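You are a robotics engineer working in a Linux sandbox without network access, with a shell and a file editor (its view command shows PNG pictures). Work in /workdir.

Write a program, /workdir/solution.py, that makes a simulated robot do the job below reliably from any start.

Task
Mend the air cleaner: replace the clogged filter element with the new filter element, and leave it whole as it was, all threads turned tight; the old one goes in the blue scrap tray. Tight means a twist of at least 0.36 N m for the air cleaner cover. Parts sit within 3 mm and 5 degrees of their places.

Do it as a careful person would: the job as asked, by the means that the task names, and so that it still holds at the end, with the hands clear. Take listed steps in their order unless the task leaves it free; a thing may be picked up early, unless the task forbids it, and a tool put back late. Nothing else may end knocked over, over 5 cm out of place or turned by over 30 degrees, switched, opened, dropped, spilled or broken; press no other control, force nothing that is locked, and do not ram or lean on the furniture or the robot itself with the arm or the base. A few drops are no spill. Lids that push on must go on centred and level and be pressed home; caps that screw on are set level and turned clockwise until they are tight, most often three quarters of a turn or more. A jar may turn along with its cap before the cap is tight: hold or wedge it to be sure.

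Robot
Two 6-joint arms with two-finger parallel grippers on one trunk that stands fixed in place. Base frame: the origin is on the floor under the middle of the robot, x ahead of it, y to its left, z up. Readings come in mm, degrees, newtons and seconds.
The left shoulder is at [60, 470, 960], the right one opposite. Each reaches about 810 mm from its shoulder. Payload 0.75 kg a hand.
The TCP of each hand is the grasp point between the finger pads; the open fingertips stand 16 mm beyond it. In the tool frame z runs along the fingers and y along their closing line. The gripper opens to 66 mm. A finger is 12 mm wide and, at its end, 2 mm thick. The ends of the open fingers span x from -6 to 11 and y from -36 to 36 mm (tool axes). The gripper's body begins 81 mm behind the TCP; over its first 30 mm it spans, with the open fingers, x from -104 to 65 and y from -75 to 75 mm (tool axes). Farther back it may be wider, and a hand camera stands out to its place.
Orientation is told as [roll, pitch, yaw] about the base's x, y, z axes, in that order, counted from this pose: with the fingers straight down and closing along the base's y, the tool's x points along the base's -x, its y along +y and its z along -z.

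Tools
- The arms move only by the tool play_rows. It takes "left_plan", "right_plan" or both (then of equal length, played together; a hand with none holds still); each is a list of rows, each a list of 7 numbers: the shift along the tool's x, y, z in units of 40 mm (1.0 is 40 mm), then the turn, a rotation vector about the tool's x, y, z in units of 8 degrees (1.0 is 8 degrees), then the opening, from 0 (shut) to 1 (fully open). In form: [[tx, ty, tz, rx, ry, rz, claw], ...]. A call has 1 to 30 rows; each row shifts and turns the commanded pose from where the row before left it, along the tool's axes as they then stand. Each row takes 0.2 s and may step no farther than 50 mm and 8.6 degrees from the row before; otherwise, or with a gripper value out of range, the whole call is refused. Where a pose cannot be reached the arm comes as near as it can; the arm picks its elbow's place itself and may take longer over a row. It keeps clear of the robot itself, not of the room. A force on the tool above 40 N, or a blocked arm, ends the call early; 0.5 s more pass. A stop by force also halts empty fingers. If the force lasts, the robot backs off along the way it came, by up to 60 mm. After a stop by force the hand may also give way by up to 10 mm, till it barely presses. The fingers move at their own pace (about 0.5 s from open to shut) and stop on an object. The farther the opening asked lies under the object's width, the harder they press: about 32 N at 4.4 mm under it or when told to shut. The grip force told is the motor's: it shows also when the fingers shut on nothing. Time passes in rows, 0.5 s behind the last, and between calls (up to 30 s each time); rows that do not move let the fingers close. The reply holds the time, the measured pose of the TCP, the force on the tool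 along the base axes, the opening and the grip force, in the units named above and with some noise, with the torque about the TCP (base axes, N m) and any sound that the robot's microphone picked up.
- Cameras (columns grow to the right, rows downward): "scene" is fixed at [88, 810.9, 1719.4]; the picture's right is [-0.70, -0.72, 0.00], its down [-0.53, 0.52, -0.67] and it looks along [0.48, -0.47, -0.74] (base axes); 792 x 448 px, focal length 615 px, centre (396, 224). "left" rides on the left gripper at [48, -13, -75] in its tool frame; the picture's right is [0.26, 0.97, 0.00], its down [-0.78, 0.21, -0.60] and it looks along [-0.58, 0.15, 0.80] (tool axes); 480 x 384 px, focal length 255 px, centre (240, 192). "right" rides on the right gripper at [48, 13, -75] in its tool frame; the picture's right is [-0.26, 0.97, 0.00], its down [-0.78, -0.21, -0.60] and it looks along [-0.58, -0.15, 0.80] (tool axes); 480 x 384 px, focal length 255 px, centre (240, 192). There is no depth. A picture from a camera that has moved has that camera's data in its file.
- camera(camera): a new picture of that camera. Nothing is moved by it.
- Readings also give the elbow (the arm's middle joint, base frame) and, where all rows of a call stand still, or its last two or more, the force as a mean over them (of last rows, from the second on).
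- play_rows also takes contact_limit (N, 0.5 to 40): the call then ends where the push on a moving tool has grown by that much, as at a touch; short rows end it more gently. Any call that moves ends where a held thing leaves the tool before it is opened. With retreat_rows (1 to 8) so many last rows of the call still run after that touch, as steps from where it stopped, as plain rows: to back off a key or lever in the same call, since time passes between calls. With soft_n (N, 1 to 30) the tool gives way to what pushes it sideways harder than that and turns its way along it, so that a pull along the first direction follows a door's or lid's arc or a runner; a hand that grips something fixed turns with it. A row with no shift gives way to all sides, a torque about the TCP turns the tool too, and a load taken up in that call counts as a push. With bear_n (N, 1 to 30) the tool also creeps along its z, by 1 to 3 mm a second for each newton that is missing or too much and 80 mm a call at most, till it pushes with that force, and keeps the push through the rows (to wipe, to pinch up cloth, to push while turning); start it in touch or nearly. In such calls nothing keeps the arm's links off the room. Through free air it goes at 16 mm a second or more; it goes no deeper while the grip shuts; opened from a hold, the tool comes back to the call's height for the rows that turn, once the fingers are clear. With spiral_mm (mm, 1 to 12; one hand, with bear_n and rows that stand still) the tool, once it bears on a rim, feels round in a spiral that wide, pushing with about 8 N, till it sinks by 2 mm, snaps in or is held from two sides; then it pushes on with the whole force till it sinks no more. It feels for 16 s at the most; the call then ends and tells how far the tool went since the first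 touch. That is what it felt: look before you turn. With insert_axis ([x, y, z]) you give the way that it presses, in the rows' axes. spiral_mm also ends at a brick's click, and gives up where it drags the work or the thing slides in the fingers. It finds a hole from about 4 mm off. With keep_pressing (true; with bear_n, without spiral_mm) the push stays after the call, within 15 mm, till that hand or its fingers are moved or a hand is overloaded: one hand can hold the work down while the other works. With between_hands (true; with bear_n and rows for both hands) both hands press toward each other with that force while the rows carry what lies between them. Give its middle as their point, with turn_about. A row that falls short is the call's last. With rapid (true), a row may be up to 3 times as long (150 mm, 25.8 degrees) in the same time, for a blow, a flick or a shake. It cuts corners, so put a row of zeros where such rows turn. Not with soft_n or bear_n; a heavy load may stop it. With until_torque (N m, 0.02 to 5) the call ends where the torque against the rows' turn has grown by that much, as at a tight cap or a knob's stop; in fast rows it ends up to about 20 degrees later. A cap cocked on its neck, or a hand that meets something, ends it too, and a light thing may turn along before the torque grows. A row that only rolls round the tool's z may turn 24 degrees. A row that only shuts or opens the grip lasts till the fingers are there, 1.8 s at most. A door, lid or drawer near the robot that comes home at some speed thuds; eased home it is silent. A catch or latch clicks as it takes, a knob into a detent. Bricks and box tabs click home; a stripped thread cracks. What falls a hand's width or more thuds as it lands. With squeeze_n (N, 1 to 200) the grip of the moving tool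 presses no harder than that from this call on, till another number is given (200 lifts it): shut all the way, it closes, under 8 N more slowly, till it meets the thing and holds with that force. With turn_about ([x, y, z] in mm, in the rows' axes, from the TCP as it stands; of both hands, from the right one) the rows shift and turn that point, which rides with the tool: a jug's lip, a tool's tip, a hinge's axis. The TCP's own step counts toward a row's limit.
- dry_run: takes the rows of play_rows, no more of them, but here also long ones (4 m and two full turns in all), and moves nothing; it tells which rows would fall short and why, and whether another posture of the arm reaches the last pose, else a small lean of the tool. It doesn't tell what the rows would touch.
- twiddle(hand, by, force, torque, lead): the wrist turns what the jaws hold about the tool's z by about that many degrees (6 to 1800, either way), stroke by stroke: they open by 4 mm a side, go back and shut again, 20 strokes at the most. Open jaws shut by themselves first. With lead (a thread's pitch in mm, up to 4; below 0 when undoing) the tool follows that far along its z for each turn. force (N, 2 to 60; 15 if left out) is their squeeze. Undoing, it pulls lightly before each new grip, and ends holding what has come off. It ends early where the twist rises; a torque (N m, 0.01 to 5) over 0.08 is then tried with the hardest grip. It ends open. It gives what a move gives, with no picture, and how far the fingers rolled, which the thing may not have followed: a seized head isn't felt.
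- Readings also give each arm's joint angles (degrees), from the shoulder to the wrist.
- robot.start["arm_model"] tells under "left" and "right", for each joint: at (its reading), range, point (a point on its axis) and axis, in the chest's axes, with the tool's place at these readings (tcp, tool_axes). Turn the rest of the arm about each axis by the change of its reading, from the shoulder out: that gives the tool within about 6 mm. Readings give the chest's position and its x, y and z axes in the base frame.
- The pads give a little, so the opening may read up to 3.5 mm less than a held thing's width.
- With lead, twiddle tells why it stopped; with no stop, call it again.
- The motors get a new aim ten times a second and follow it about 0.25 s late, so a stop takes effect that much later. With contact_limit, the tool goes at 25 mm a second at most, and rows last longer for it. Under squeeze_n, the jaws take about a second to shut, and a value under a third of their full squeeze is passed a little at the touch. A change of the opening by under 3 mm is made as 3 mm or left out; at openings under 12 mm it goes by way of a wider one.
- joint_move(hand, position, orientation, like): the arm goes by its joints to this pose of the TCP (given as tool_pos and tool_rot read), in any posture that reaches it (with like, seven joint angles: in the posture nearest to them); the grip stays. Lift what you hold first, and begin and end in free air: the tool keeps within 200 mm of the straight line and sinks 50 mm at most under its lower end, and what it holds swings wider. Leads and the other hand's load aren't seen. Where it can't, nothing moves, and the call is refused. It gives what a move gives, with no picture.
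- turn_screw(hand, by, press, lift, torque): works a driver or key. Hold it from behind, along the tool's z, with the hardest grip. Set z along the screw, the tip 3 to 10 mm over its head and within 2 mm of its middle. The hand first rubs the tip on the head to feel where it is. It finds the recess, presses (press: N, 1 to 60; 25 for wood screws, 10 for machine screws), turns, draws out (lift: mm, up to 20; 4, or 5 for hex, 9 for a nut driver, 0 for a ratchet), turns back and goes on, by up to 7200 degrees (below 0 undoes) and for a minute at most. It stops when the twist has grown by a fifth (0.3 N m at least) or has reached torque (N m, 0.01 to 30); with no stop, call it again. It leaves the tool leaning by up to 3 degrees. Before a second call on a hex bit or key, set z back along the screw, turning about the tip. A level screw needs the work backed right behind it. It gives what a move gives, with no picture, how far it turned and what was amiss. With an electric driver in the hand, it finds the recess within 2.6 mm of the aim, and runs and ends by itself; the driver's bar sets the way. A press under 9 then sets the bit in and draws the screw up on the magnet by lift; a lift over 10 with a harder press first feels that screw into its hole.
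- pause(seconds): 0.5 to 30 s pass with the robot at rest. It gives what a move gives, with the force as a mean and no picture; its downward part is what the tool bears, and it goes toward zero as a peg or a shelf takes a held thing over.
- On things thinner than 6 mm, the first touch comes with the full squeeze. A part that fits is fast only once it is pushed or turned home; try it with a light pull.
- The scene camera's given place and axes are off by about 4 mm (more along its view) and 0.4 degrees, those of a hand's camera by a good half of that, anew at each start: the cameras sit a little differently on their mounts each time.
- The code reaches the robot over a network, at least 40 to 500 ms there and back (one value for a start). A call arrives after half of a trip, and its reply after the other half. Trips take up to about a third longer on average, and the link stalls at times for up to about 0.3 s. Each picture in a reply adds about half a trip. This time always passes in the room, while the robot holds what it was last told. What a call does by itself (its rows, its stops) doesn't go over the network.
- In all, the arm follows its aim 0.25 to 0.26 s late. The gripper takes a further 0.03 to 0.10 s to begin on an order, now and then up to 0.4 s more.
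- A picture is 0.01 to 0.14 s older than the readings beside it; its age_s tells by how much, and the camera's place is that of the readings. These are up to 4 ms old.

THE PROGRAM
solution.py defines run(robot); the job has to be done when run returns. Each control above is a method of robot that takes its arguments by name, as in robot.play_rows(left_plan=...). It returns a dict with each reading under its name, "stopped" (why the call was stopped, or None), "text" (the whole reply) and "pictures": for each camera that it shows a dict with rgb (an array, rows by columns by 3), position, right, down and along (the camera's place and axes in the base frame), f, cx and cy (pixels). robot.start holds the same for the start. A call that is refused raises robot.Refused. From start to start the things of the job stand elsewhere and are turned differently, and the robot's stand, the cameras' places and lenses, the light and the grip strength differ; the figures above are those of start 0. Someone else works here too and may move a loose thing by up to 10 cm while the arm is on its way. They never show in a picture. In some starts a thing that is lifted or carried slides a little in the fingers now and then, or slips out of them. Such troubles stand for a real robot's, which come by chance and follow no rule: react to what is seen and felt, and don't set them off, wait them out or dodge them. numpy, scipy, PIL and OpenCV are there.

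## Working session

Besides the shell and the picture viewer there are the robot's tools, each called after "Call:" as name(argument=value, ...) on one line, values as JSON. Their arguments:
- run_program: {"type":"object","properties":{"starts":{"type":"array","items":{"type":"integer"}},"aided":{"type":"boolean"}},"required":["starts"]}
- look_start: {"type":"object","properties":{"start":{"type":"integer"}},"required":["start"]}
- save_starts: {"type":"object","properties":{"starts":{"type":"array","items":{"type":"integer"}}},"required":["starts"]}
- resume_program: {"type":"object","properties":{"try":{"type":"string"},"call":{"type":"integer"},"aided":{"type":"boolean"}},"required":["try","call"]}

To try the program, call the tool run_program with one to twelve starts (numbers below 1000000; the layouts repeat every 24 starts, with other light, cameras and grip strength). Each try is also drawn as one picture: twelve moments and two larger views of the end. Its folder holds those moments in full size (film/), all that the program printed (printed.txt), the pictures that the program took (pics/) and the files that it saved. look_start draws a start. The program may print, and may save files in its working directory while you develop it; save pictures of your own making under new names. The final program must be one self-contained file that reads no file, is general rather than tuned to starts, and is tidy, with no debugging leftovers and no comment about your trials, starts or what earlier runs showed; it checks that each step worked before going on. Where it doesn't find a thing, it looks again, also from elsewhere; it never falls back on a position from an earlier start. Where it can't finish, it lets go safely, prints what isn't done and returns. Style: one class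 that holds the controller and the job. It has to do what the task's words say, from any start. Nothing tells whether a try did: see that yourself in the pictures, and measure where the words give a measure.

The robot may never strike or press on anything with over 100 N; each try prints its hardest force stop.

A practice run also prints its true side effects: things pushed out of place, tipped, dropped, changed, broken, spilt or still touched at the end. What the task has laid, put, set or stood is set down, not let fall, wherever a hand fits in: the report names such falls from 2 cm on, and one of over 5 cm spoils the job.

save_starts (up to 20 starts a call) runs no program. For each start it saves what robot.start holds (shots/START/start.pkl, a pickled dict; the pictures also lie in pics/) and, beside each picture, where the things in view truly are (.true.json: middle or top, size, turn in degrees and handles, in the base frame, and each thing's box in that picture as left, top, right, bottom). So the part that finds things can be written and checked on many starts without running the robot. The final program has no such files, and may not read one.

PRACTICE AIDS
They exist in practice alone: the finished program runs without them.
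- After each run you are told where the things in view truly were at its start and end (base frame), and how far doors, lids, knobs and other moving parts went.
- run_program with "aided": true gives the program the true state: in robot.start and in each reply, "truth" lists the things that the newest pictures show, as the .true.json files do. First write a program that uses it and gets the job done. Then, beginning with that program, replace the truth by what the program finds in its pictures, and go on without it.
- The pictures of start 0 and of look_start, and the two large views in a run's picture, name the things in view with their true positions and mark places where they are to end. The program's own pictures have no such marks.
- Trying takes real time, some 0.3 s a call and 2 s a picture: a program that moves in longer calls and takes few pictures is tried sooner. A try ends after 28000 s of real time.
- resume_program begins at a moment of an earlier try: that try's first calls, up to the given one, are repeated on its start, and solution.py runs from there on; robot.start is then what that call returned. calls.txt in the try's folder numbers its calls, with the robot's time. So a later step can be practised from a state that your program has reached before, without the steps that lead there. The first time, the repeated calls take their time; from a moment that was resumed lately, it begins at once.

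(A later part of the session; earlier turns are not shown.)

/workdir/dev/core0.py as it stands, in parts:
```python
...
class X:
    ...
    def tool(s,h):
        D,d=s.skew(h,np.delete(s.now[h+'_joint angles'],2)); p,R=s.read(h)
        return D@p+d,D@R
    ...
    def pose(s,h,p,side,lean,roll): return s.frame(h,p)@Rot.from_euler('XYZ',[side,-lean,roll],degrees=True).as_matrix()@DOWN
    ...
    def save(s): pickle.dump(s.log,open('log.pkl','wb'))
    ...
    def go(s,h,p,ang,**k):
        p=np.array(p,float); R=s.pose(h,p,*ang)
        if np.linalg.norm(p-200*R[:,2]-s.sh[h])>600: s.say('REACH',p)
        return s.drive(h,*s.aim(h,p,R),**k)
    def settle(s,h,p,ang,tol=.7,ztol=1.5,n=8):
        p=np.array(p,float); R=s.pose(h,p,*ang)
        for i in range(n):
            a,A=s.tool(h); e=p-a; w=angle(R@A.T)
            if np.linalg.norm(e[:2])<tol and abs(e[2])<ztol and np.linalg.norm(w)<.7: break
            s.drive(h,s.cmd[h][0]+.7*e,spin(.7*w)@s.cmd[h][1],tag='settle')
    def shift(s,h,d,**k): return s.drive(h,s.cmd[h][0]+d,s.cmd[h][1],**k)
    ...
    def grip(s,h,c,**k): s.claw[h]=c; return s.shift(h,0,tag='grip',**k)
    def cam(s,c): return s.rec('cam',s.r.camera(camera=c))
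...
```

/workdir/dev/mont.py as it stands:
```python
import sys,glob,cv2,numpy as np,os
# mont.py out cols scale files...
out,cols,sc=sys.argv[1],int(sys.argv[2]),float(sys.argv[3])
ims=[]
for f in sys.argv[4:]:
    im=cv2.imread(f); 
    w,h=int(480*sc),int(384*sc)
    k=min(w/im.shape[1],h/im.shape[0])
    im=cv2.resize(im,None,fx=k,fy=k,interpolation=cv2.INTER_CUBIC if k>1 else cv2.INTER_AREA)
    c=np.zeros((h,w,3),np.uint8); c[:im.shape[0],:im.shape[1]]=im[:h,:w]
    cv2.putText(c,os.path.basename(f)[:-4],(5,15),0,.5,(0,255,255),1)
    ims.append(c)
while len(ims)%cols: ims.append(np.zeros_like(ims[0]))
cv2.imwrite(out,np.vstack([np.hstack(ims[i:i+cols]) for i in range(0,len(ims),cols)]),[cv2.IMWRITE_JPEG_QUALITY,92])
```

View /workdir/dev/a.jpg

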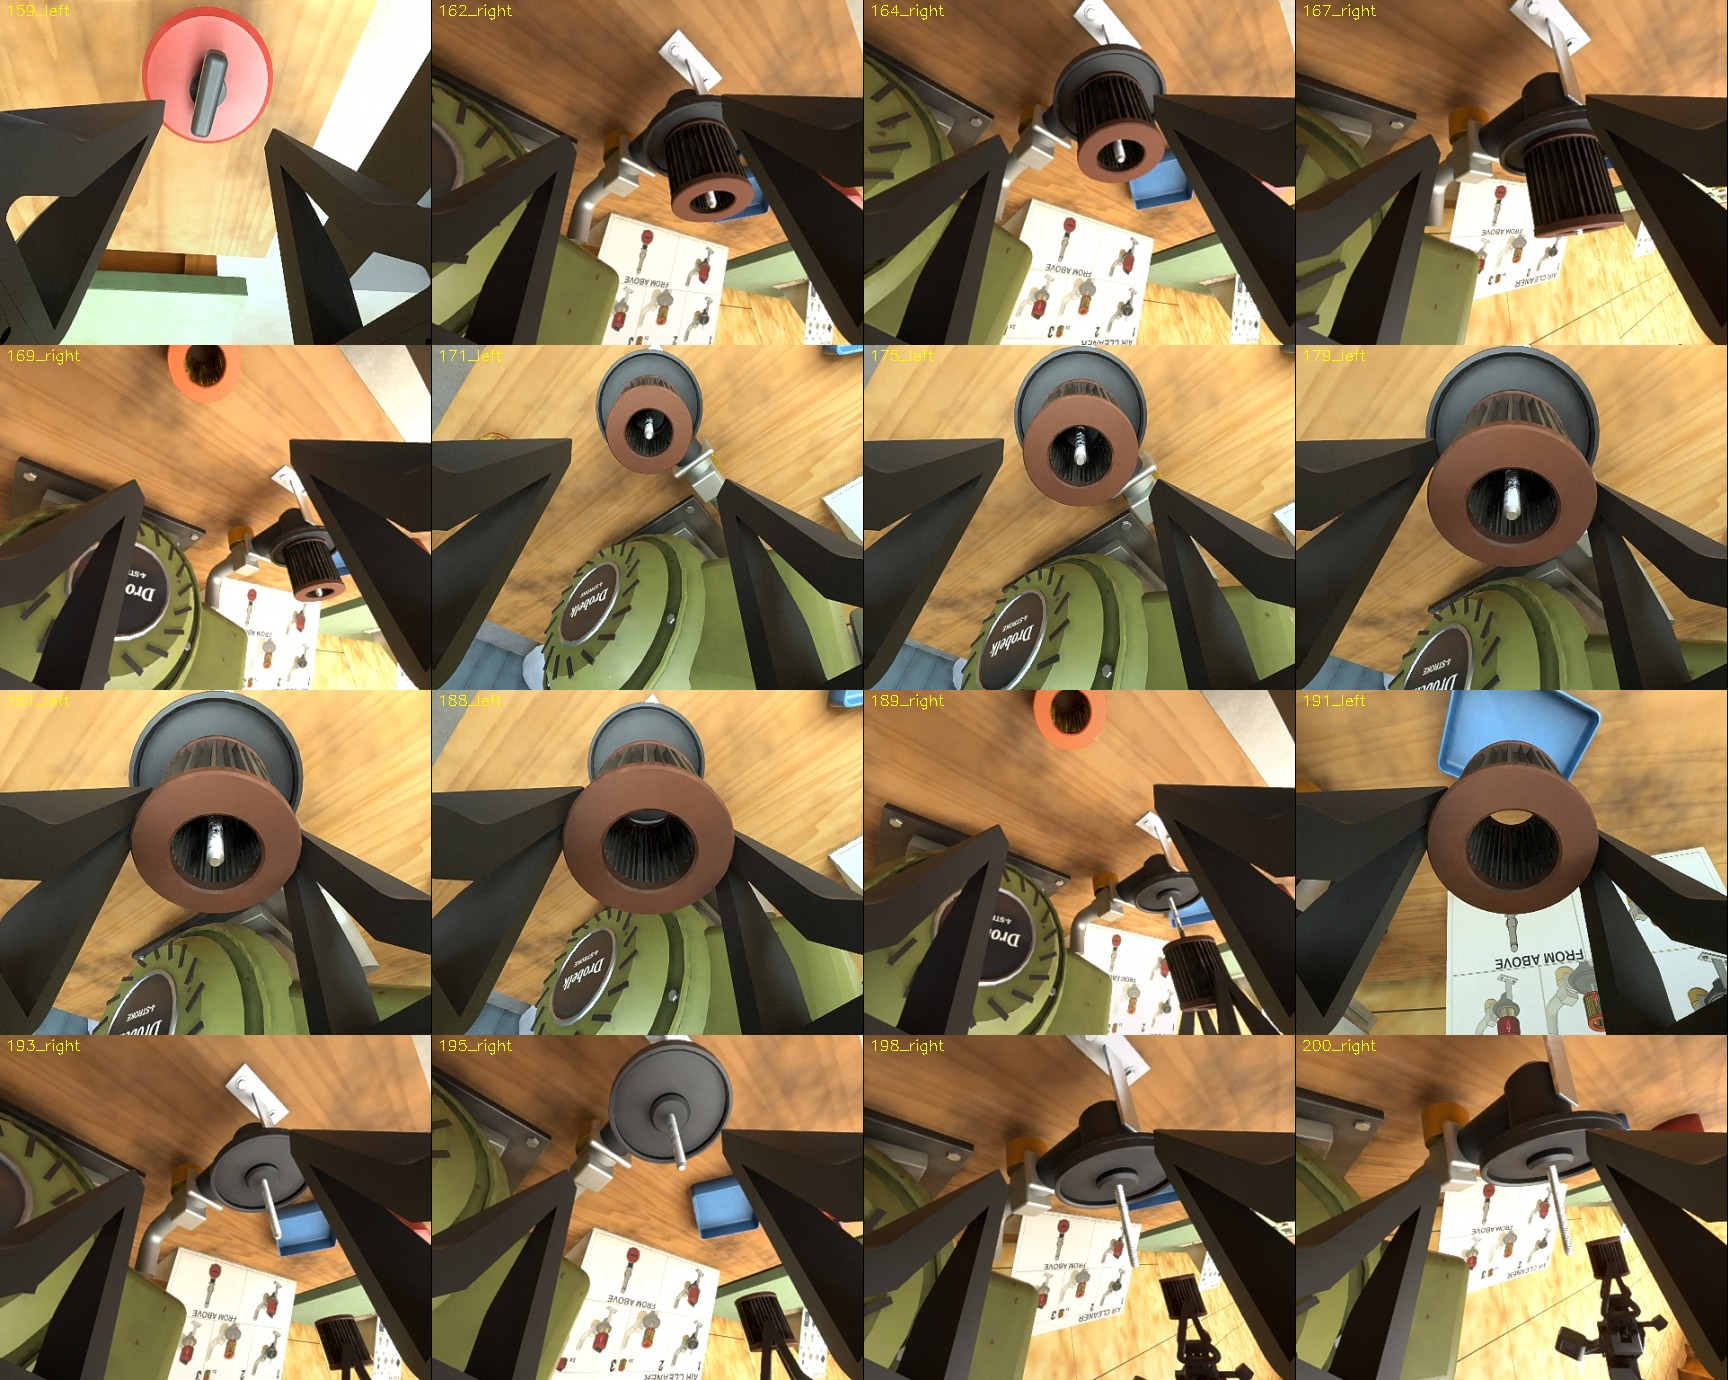

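```bash
cd /workdir; tail -1 runs/008_start1/calls.txt; cat >> dev/core0.py <<'E'
def down(x,h,n,d=2.5,f=10):
    for i in range(n):
        o=x.shift(h,[0,0,-d],step=2.5,tag='down')
        if o[h+'_wrist_force'][2]>f: break
E
cat dev/core0.py > solution.py; cat >> solution.py <<'E'
def run(robot):
    x=X(robot); c=np.array([364,42,855.8]); h='left'; e=np.array([284.6,-177.6,741.5])
    x.go(h,[448,312,815],[0,0,0]); x.cam(h); down(x,h,10,4)
    x.grip(h,1); x.shift(h,[0,0,70]); x.cam(h)
    x.go(h,[330,300,1000],[0,0,0])
    h='right'; A=[0,30,0]
    x.go(h,[280,-180,950],[0,20,0])
    z=x.pose(h,e,*A)[:,2]; g=e+[0,0,44]
    x.go(h,g-70*z,A); x.cam(h); x.go(h,g-45*z,A); x.settle(h,g-45*z,A,ztol=4); x.cam(h)
    x.shift(h,45*z,step=5); x.settle(h,g,A,ztol=3); x.cam(h)
    x.grip(h,0,squeeze_n=15); x.cam(h)
    x.shift(h,[0,0,40]); x.cam(h)
    x.go(h,[300,-140,990],A); x.cam(h)
    x.go(h,c+[0,0,135],A); x.settle(h,c+[0,0,130],A,ztol=6,tol=1.5); x.cam(h)
    x.go('left',[310,130,920],[0,25,0]); x.cam('left')
    x.shift(h,[0,0,(c+[0,0,62]-x.tool(h)[0])[2]],step=5); x.settle(h,c+[0,0,58],A,ztol=4); x.cam(h); x.cam('left')
    down(x,h,12); x.cam(h); x.cam('left')
    x.grip(h,1); x.cam(h); x.shift(h,-80*x.tool(h)[1][:,2],step=10); x.cam(h); x.cam('left')
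    x.go(h,[300,-140,990],[0,20,0]); x.cam(h)
    x.go('left',c+[0,0,120],[0,0,0]); x.cam('left')
    x.save()
E
```

```text
170 187.9 s camera
```

Call:
resume_program(try="runs/008_start1", call=169, aided=true)

```text
start 1: the program ran to its end; ended at 251 s after 65 calls; force stops 0; side effects: none; picture: runs/009_start1/film.png
truly, at the start (base frame, mm): new filter element middle [288.0, -180.0, 771.0], turned -71.0 degrees; air cleaner cover middle [370.0, 40.0, 900.0], turned -90.0 degrees; intake scrap top [454.0, 310.0, 744.0], turned -120.0 degrees; blue scrap tray middle [454.0, 310.0, 755.0], turned -120.0 degrees
truly, at the end (base frame, mm): new filter element middle [286.0, -259.0, 771.0], turned -71.0 degrees; air cleaner cover middle [330.0, 432.0, 784.0], turned -97.0 degrees; clogged filter element middle [468.0, 303.0, 775.0], turned -57.0 degrees; intake scrap top [454.0, 310.0, 744.0], turned -120.0 degrees; blue scrap tray middle [454.0, 310.0, 755.0], turned -120.0 degrees
```

```bash
cd /workdir; R=$(ls -d runs/* | tail -1); tail -1 $R/calls.txt; cut -c1-200 $R/out.txt; python3 dev/mont.py dev/a.jpg 4 .9 $(ls $R/pics/*.png | tail -16)
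```

```text
234 251.0 s camera
1 go l t 189.6 at [454.9 308.6 824. ] [-0.3  1.6 -0. ] lag [ 6.8 -3.4  9.3] F [1.3, -1.1, 2.1] T [0.02, 0.17, 0.05] w 56.3 12.5 
3 down l t 190.8 at [454.  309.1 819. ] [-0.3  1.5 -0. ] lag [ 5.9 -2.9  8.3] F [0.5, 0.6, 3.2] T [0.0, 0.21, 0.03] w 56.3 13.2 
4 down l t 191.8 at [454.1 309.1 815.8] [-0.2  1.6 -0. ] lag [ 5.9 -3.   9.2] F [1.8, -1.6, 3.1] T [0.03, 0.15, 0.08] w 56.3 12.7 
5 down l t 192.9 at [454.4 308.8 811.7] [-0.2  1.6  0. ] lag [ 6.2 -3.3  9.1] F [1.5, -0.8, 3.4] T [0.01, 0.21, 0.07] w 56.3 12.9 
6 down l t 193.9 at [454.1 309.1 806.9] [-0.3  1.4 -0. ] lag [ 6.  -3.   8.2] F [-0.6, 0.8, 3.0] T [0.02, 0.17, 0.07] w 56.3 13.1 
7 down l t 194.9 at [454.7 309.1 803.1] [-0.2  1.5 -0. ] lag [ 6.5 -3.   8.5] F [1.7, -0.7, 2.4] T [0.02, 0.19, 0.03] w 56.3 13.0 
8 down l t 195.9 at [454.9 308.9 799.9] [-0.3  1.5 -0. ] lag [ 6.7 -3.2  9.3] F [0.7, -0.6, 2.6] T [0.02, 0.22, 0.07] w 56.3 13.0 
9 down l t 197.0 at [455.9 308.6 798.1] [-0.2  1.8 -0. ] lag [ 7.7 -3.6 11.5] F [1.0, 0.5, 7.2] T [0.11, 0.27, 0.03] w 56.3 13.0 
10 down l t 198.0 at [457.9 307.8 796.2] [-0.2  2.3 -0.1] lag [ 9.7 -4.5 13.7] F [1.2, 0.3, 7.9] T [0.11, 0.28, 0.04] w 56.3 13.3 
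11 down l t 199.1 at [458.4 307.7 794.9] [-0.2  2.5 -0.1] lag [10.1 -4.6 16.5] F [-1.8, 0.6, 14.3] T [0.08, 0.32, 0.03] w 56.7 13.2 
12 grip l t 200.1 at [455.7 309.1 787.9] [-0.1  1.6 -0.2] lag [ 7.4 -3.2  9.3] F [0.8, 0.0, 3.1] T [-0.01, 0.17, 0.03] w 66.1 0.1 
13 go l t 201.3 at [446.9 312.2 841.9] [-0.1 -0.3 -0.2] lag [-1.   0.5 -7.2] F [-0.2, -0.8, -5.9] T [-0.04, -0.15, 0.0] w 66.1 0.1 
15 go l t 203.6 at [ 334.7  300.5 1001.9] [ 0.3  1.1 -0.2] lag [4.7 0.4 2.2] F [7.3, -4.5, 1.0] T [-0.14, -0.08, 0.0] w 66.1 0.1 
16 go r t 205.7 at [ 279.4 -178.7  943.3] [ 0.  20.   0.3] lag [-0.7  1.3 -6.8] F [4.6, 5.6, -0.2] T [0.17, -0.08, 0.02] w 66.1 0.1 
17 go r t 207.2 at [ 264.9 -204.8  846.1] [ 0.2 30.2  0.9] lag [ 1.8  0.5 -0.1] F [0.2, 0.7, 4.0] T [-0.12, 0.04, 0.04] w 66.1 0.1 
19 go r t 208.2 at [ 269.  -198.6  821.3] [ 0.1 29.7  0.4] lag [-1.7 -3.3 -3.2] F [-2.9, -3.9, 2.3] T [-0.12, 0.13, -0.04] w 66.1 0.2 
20 settle r t 209.0 at [ 271.  -195.9  822.5] [ 0.1 30.   0.6] lag [-1.1 -2.8 -4.2] F [-3.2, -4.1, 0.8] T [0.15, -0.14, 0.05] w 66.1 0.0 
22 go r t 211.6 at [ 285.7 -176.1  786.3] [ 0.1 30.2  0.9] lag [-0.5 -0.6 -1.7] F [-2.8, -3.7, 5.3] T [-0.23, 0.1, -0.03] w 66.1 0.1 
23 settle r t 212.5 at [ 286.2 -175.9  786.2] [ 0.  30.3  0.5] lag [ 0.8  0.6 -1.2] F [-0.3, -1.2, 4.6] T [-0.34, 0.01, 0.09] w 66.1 0.1 
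24 settle r t 213.3 at [ 287.1 -175.3  786.3] [-0.  30.6 -0.1] lag [ 2.9  2.4 -0.6] F [1.7, 1.0, 4.3] T [-0.28, 0.08, 0.09] w 66.1 0.1 
25 settle r t 214.2 at [ 286.2 -176.   785.9] [-0.  30.3  0.4] lag [ 3.7  3.4 -0.4] F [1.6, 1.7, 2.0] T [-0.2, -0.04, 0.13] w 66.1 0.1 
26 settle r t 215.1 at [ 285.8 -176.4  785.6] [-0.1 30.2  0.7] lag [ 4.4  4.  -0.4] F [3.4, 1.5, 2.4] T [-0.16, -0.2, 0.16] w 66.1 0.0 
27 settle r t 215.9 at [ 285.8 -176.1  785.7] [ 0.  30.2  0.7] lag [ 5.2  5.1 -0.3] F [4.2, 4.2, 3.4] T [-0.16, -0.2, 0.12] w 66.1 0.0 
28 settle r t 216.8 at [ 284.2 -177.6  785. ] [-0.1 30.   0. ] lag [ 4.5  4.7 -0.9] F [2.6, 3.5, 2.8] T [-0.34, -0.11, 0.1] w 66.1 0.0 
30 grip r t 221.2 at [ 281.8 -181.1  783.2] [-0.1 29.3 -2. ] lag [ 2.1  1.2 -2.7] F [-0.4, -1.4, 3.3] T [-0.12, 0.01, 0.06] w 0.0 3.0 
32 go r t 222.5 at [ 276.8 -184.7  813.7] [ 0.  28.1 -1.8] lag [ -2.6  -2.5 -12.1] F [-0.4, 0.1, -6.3] T [0.13, -0.1, 0.04] w 0.0 2.6 
34 go r t 224.5 at [ 299.9 -140.9  975.6] [ 0.3 28.7  0.6] lag [ -0.1  -0.9 -14.5] F [0.6, 0.8, -5.4] T [0.09, -0.13, 0.03] w 0.0 2.7 
36 go r t 226.7 at [360.3  39.4 985.3] [-0.2 29.8  0.2] lag [-3.8 -2.5 -5.5] F [-5.9, -9.6, -3.5] T [0.14, -0.1, 0.02] w 0.0 2.5 
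37 settle r t 227.5 at [362.3  43.3 985.4] [-0.2 29.8  0.2] lag [-4.3 -0.5 -5.8] F [-6.6, -9.9, -1.8] T [0.18, -0.15, 0.03] w 0.0 2.5 
38 settle r t 228.4 at [364.3  42.4 985.1] [-0.1 29.7  0.2] lag [-3.5 -0.5 -6.4] F [-6.5, -10.8, -1.4] T [0.17, -0.15, 0.0] w 0.0 2.6 
40 go l t 230.6 at [311.8 130.1 927.8] [ 1.  26.5 -0.1] lag [ 1.4 -0.1  8.1] F [0.4, -0.9, 3.5] T [0.14, 0.03, 0.01] w 66.1 0.0 
42 go r t 234.2 at [368.1  43.6 924.3] [-0.  30.3  0.1] lag [0.  0.9 0.3] F [1.1, 1.3, 4.4] T [-0.21, 0.09, 0.0] w 0.0 2.5 
43 settle r t 235.1 at [369.3  40.4 915.8] [-0.1 30.3  0. ] lag [ 4.  -1.2 -0.9] F [1.2, 0.1, 4.8] T [-0.16, 0.1, -0.01] w 0.0 3.1 
44 settle r t 236.0 at [369.1  39.3 913.8] [ 0.1 30.2 -0.1] lag [ 7.6 -3.5 -1.5] F [1.3, -2.1, 3.6] T [0.15, -0.12, -0.01] w 0.0 2.6 
45 settle r t 236.8 at [368.8  38.3 913.5] [ 0.  29.9 -0.2] lag [10.9 -6.3 -1.8] F [-1.2, -7.4, 1.8] T [0.26, -0.03, 0.01] w 0.0 2.6 
46 settle r t 237.6 at [368.7  38.3 913.6] [-0.2 29.8  0.1] lag [14.1 -8.9 -1.9] F [-0.8, -7.4, 1.3] T [0.18, -0.05, -0.06] w 0.0 2.5 
47 settle r t 238.4 at [368.7  38.3 913.6] [-0.2 29.8  0.2] lag [ 17.4 -11.4  -2. ] F [-1.6, -10.9, 1.3] T [0.2, -0.14, -0.01] w 0.0 2.7 
48 settle r t 239.3 at [368.7  38.4 913.6] [-0.1 29.8  0.2] lag [ 20.8 -13.9  -2.1] F [-1.2, -10.0, 2.4] T [0.18, -0.2, 0.04] w 0.0 2.4 
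49 settle r t 240.1 at [368.8  38.7 913.5] [-0.1 29.8  0.3] lag [ 24.2 -16.2  -2.3] F [1.4, -8.4, 6.6] T [-0.19, 0.12, 0.07] w 0.0 2.4 
50 settle r t 241.0 at [368.8  38.7 913.6] [-0.2 29.8  0. ] lag [ 27.6 -18.4  -2.4] F [3.0, -6.9, 7.3] T [-0.19, 0.09, 0.07] w 0.0 3.1 
53 down r t 242.2 at [369.   38.8 913.5] [-0.1 29.9  0.3] lag [ 27.8 -18.3  -0. ] F [3.4, -7.3, 9.8] T [-0.16, 0.12, 0.15] w 0.0 2.7 
54 down r t 243.0 at [369.5  39.3 913.5] [-0.  30.1  0.5] lag [ 28.2 -17.9   2.5] F [2.2, -7.6, 11.2] T [-0.13, 0.14, 0.15] w 0.0 2.6 
57 grip r t 244.6 at [397.   21.6 914.3] [-0.5 30.2  1.6] lag [ 55.8 -35.9   3.3] F [4.5, -18.8, 11.2] T [0.41, 0.39, 0.58] w 64.0 0.0 
59 go r t 247.0 at [318.8  24.3 963.9] [ 0.2 29.1 -1. ] lag [  0.8   0.6 -16.1] F [5.0, 10.3, -0.5] T [0.24, -0.04, 0.01] w 66.1 0.0 
62 go r t 249.2 at [ 302.  -137.1  982.2] [ 0.2 19.6  0.6] lag [ 2.   2.9 -7.9] F [6.2, 7.0, -0.4] T [0.2, -0.1, 0.04] w 66.1 0.1 
64 go l t 250.8 at [362.7  43.5 979.1] [1.1 0.9 0. ] lag [-1.3  1.4  3.6] F [-7.0, 10.4, -3.0] T [-0.03, 0.0, -0.02] w 66.1 0.0 
```

View /workdir/dev/a.jpg

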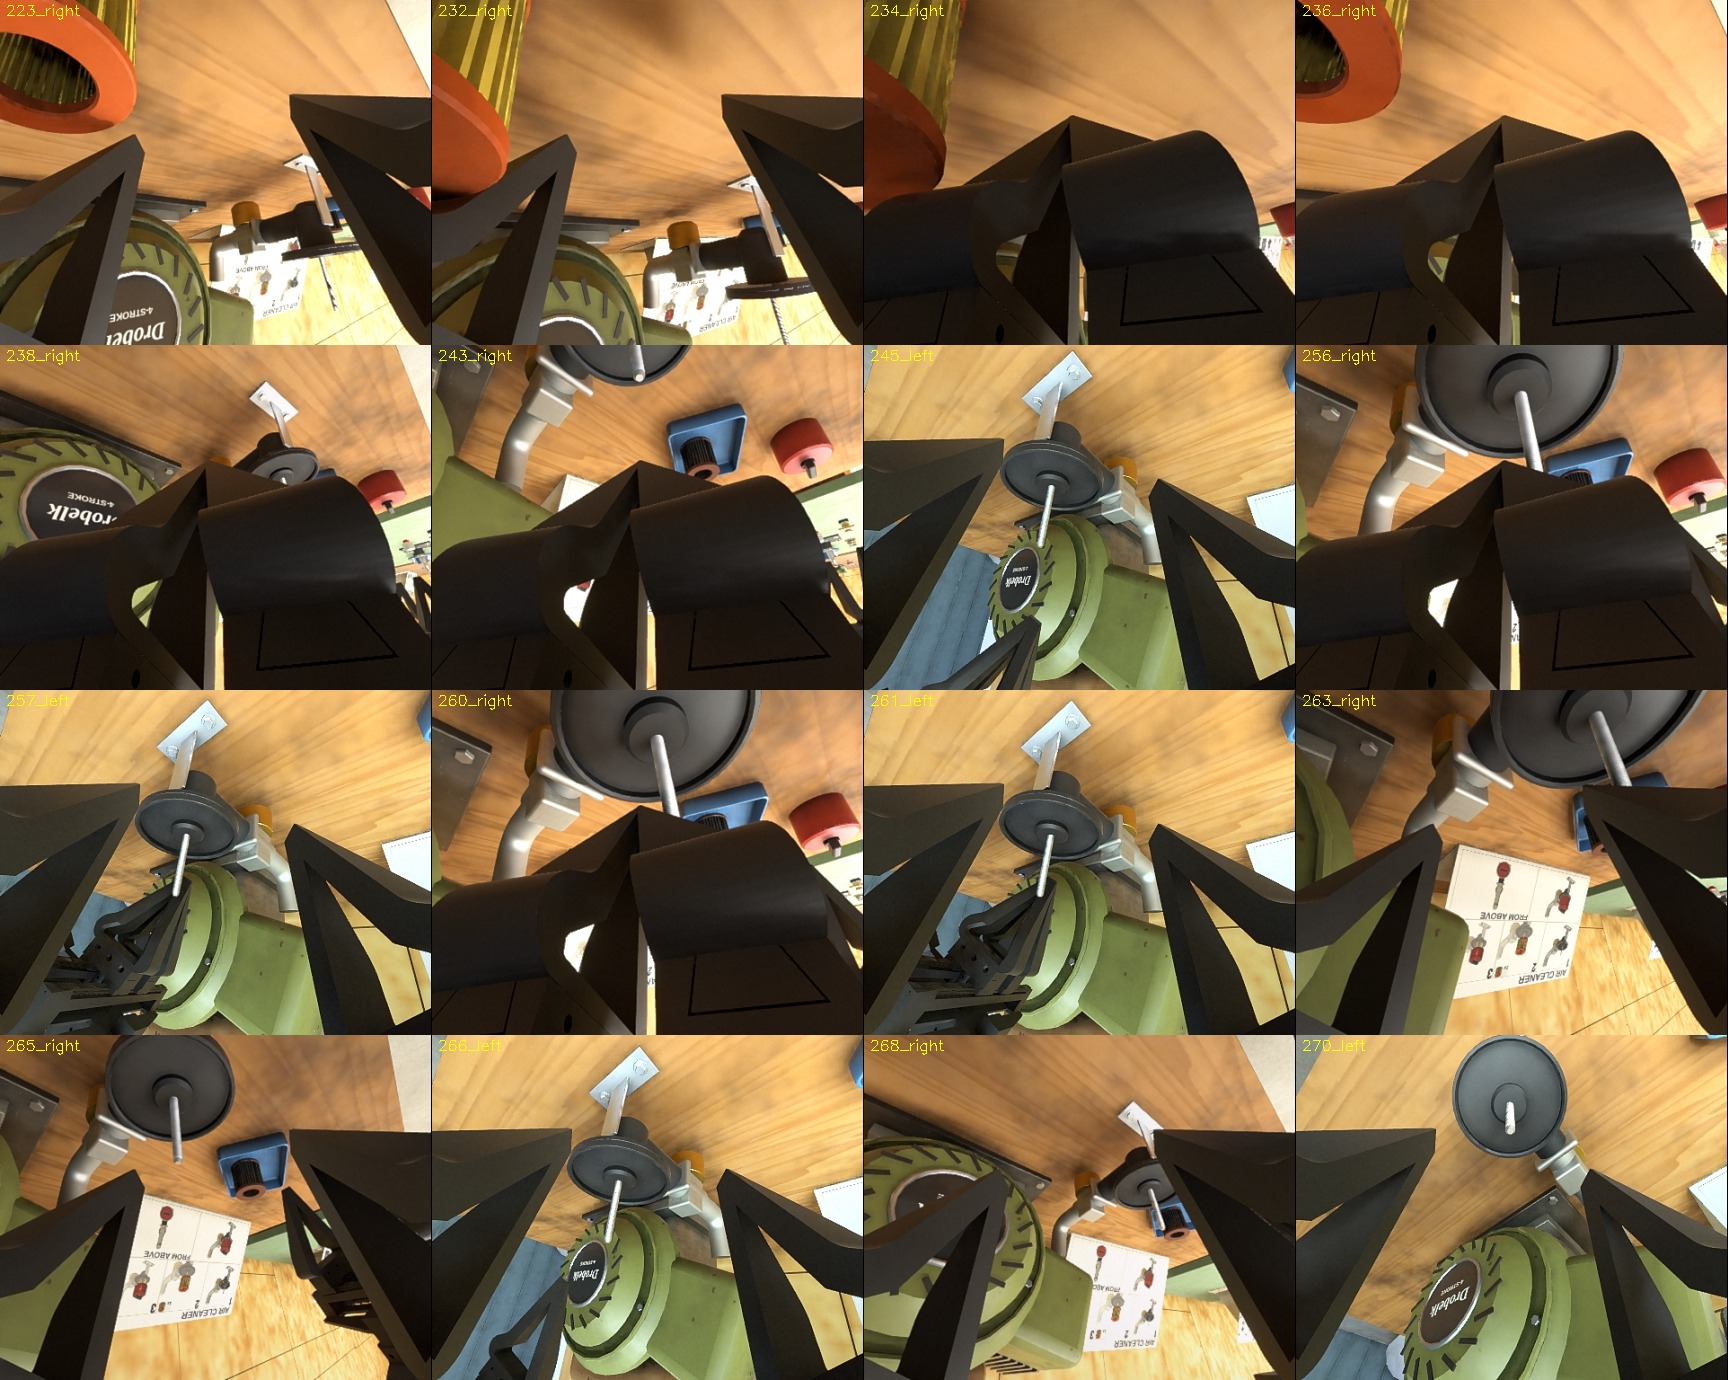

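```bash
cd /workdir; cat > dev/z.py <<'E'
import pickle,numpy as np,cv2
L=pickle.load(open('runs/006_start1/log.pkl','rb'))
P=[];last=None
for tag,h,o,c in L:
    if h: last=o
    for k,p in o.get('pictures',{}).items(): P.append((k,last[k+'_gripper_width'],p['rgb']))
print([(k,w) for k,w,_ in P[:10]])
ims=[]
for k,w,im in [P[0],P[2]]:
    im=(255*(im[:,:,::-1]/255.)**.55).astype(np.uint8)
    im=cv2.resize(im,None,fx=2,fy=2,interpolation=cv2.INTER_CUBIC)
    for x in range(0,480,20):
        cv2.putText(im,str(x),(2*x-8,12),0,.35,(0,0,255),1)
        for y in range(0,384,20): cv2.circle(im,(2*x,2*y),1,(0,0,255),-1)
    for y in range(20,384,20): cv2.putText(im,str(y),(0,2*y+4),0,.35,(0,0,255),1)
    ims.append(im)
cv2.imwrite('dev/a.jpg',np.hstack(ims),[1,92])
V,X=pickle.load(open('runs/004_start1/sfm2.pkl','rb'))
X=X-[364,42,855.8]
im=np.zeros((900,1500,3),np.uint8)
for x in X:
    col=cv2.applyColorMap(np.uint8([[np.clip((x[2]+120)*255/360,0,255)]]),cv2.COLORMAP_JET)[0,0].tolist()
    cv2.circle(im,(int(600-x[1]),int(600-x[0])),1,col,-1)
    if -330<x[1]<100 and x[2]>-105: cv2.circle(im,(int(1150+x[0]*.7),int(700-x[2]*.7)),1,col,-1)
for a in range(-200,600,100):
    cv2.putText(im,str(a),(0,600-a),0,.4,(255,255,255)); cv2.line(im,(30,600-a),(1100,600-a),(50,50,50))
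for a in range(-500,600,100):
    cv2.putText(im,str(a),(600-a,890),0,.4,(255,255,255)); cv2.line(im,(600-a,0),(600-a,880),(50,50,50))
cv2.imwrite('dev/b.jpg',im)
E
python3 dev/z.py
```

```text
[('left', 66.1), ('left', 50.0), ('left', 32.9), ('left', 17.1), ('left', 0.0), ('right', 66.1), ('right', 50.0), ('right', 32.9), ('right', 17.1), ('right', 0.0)]
```

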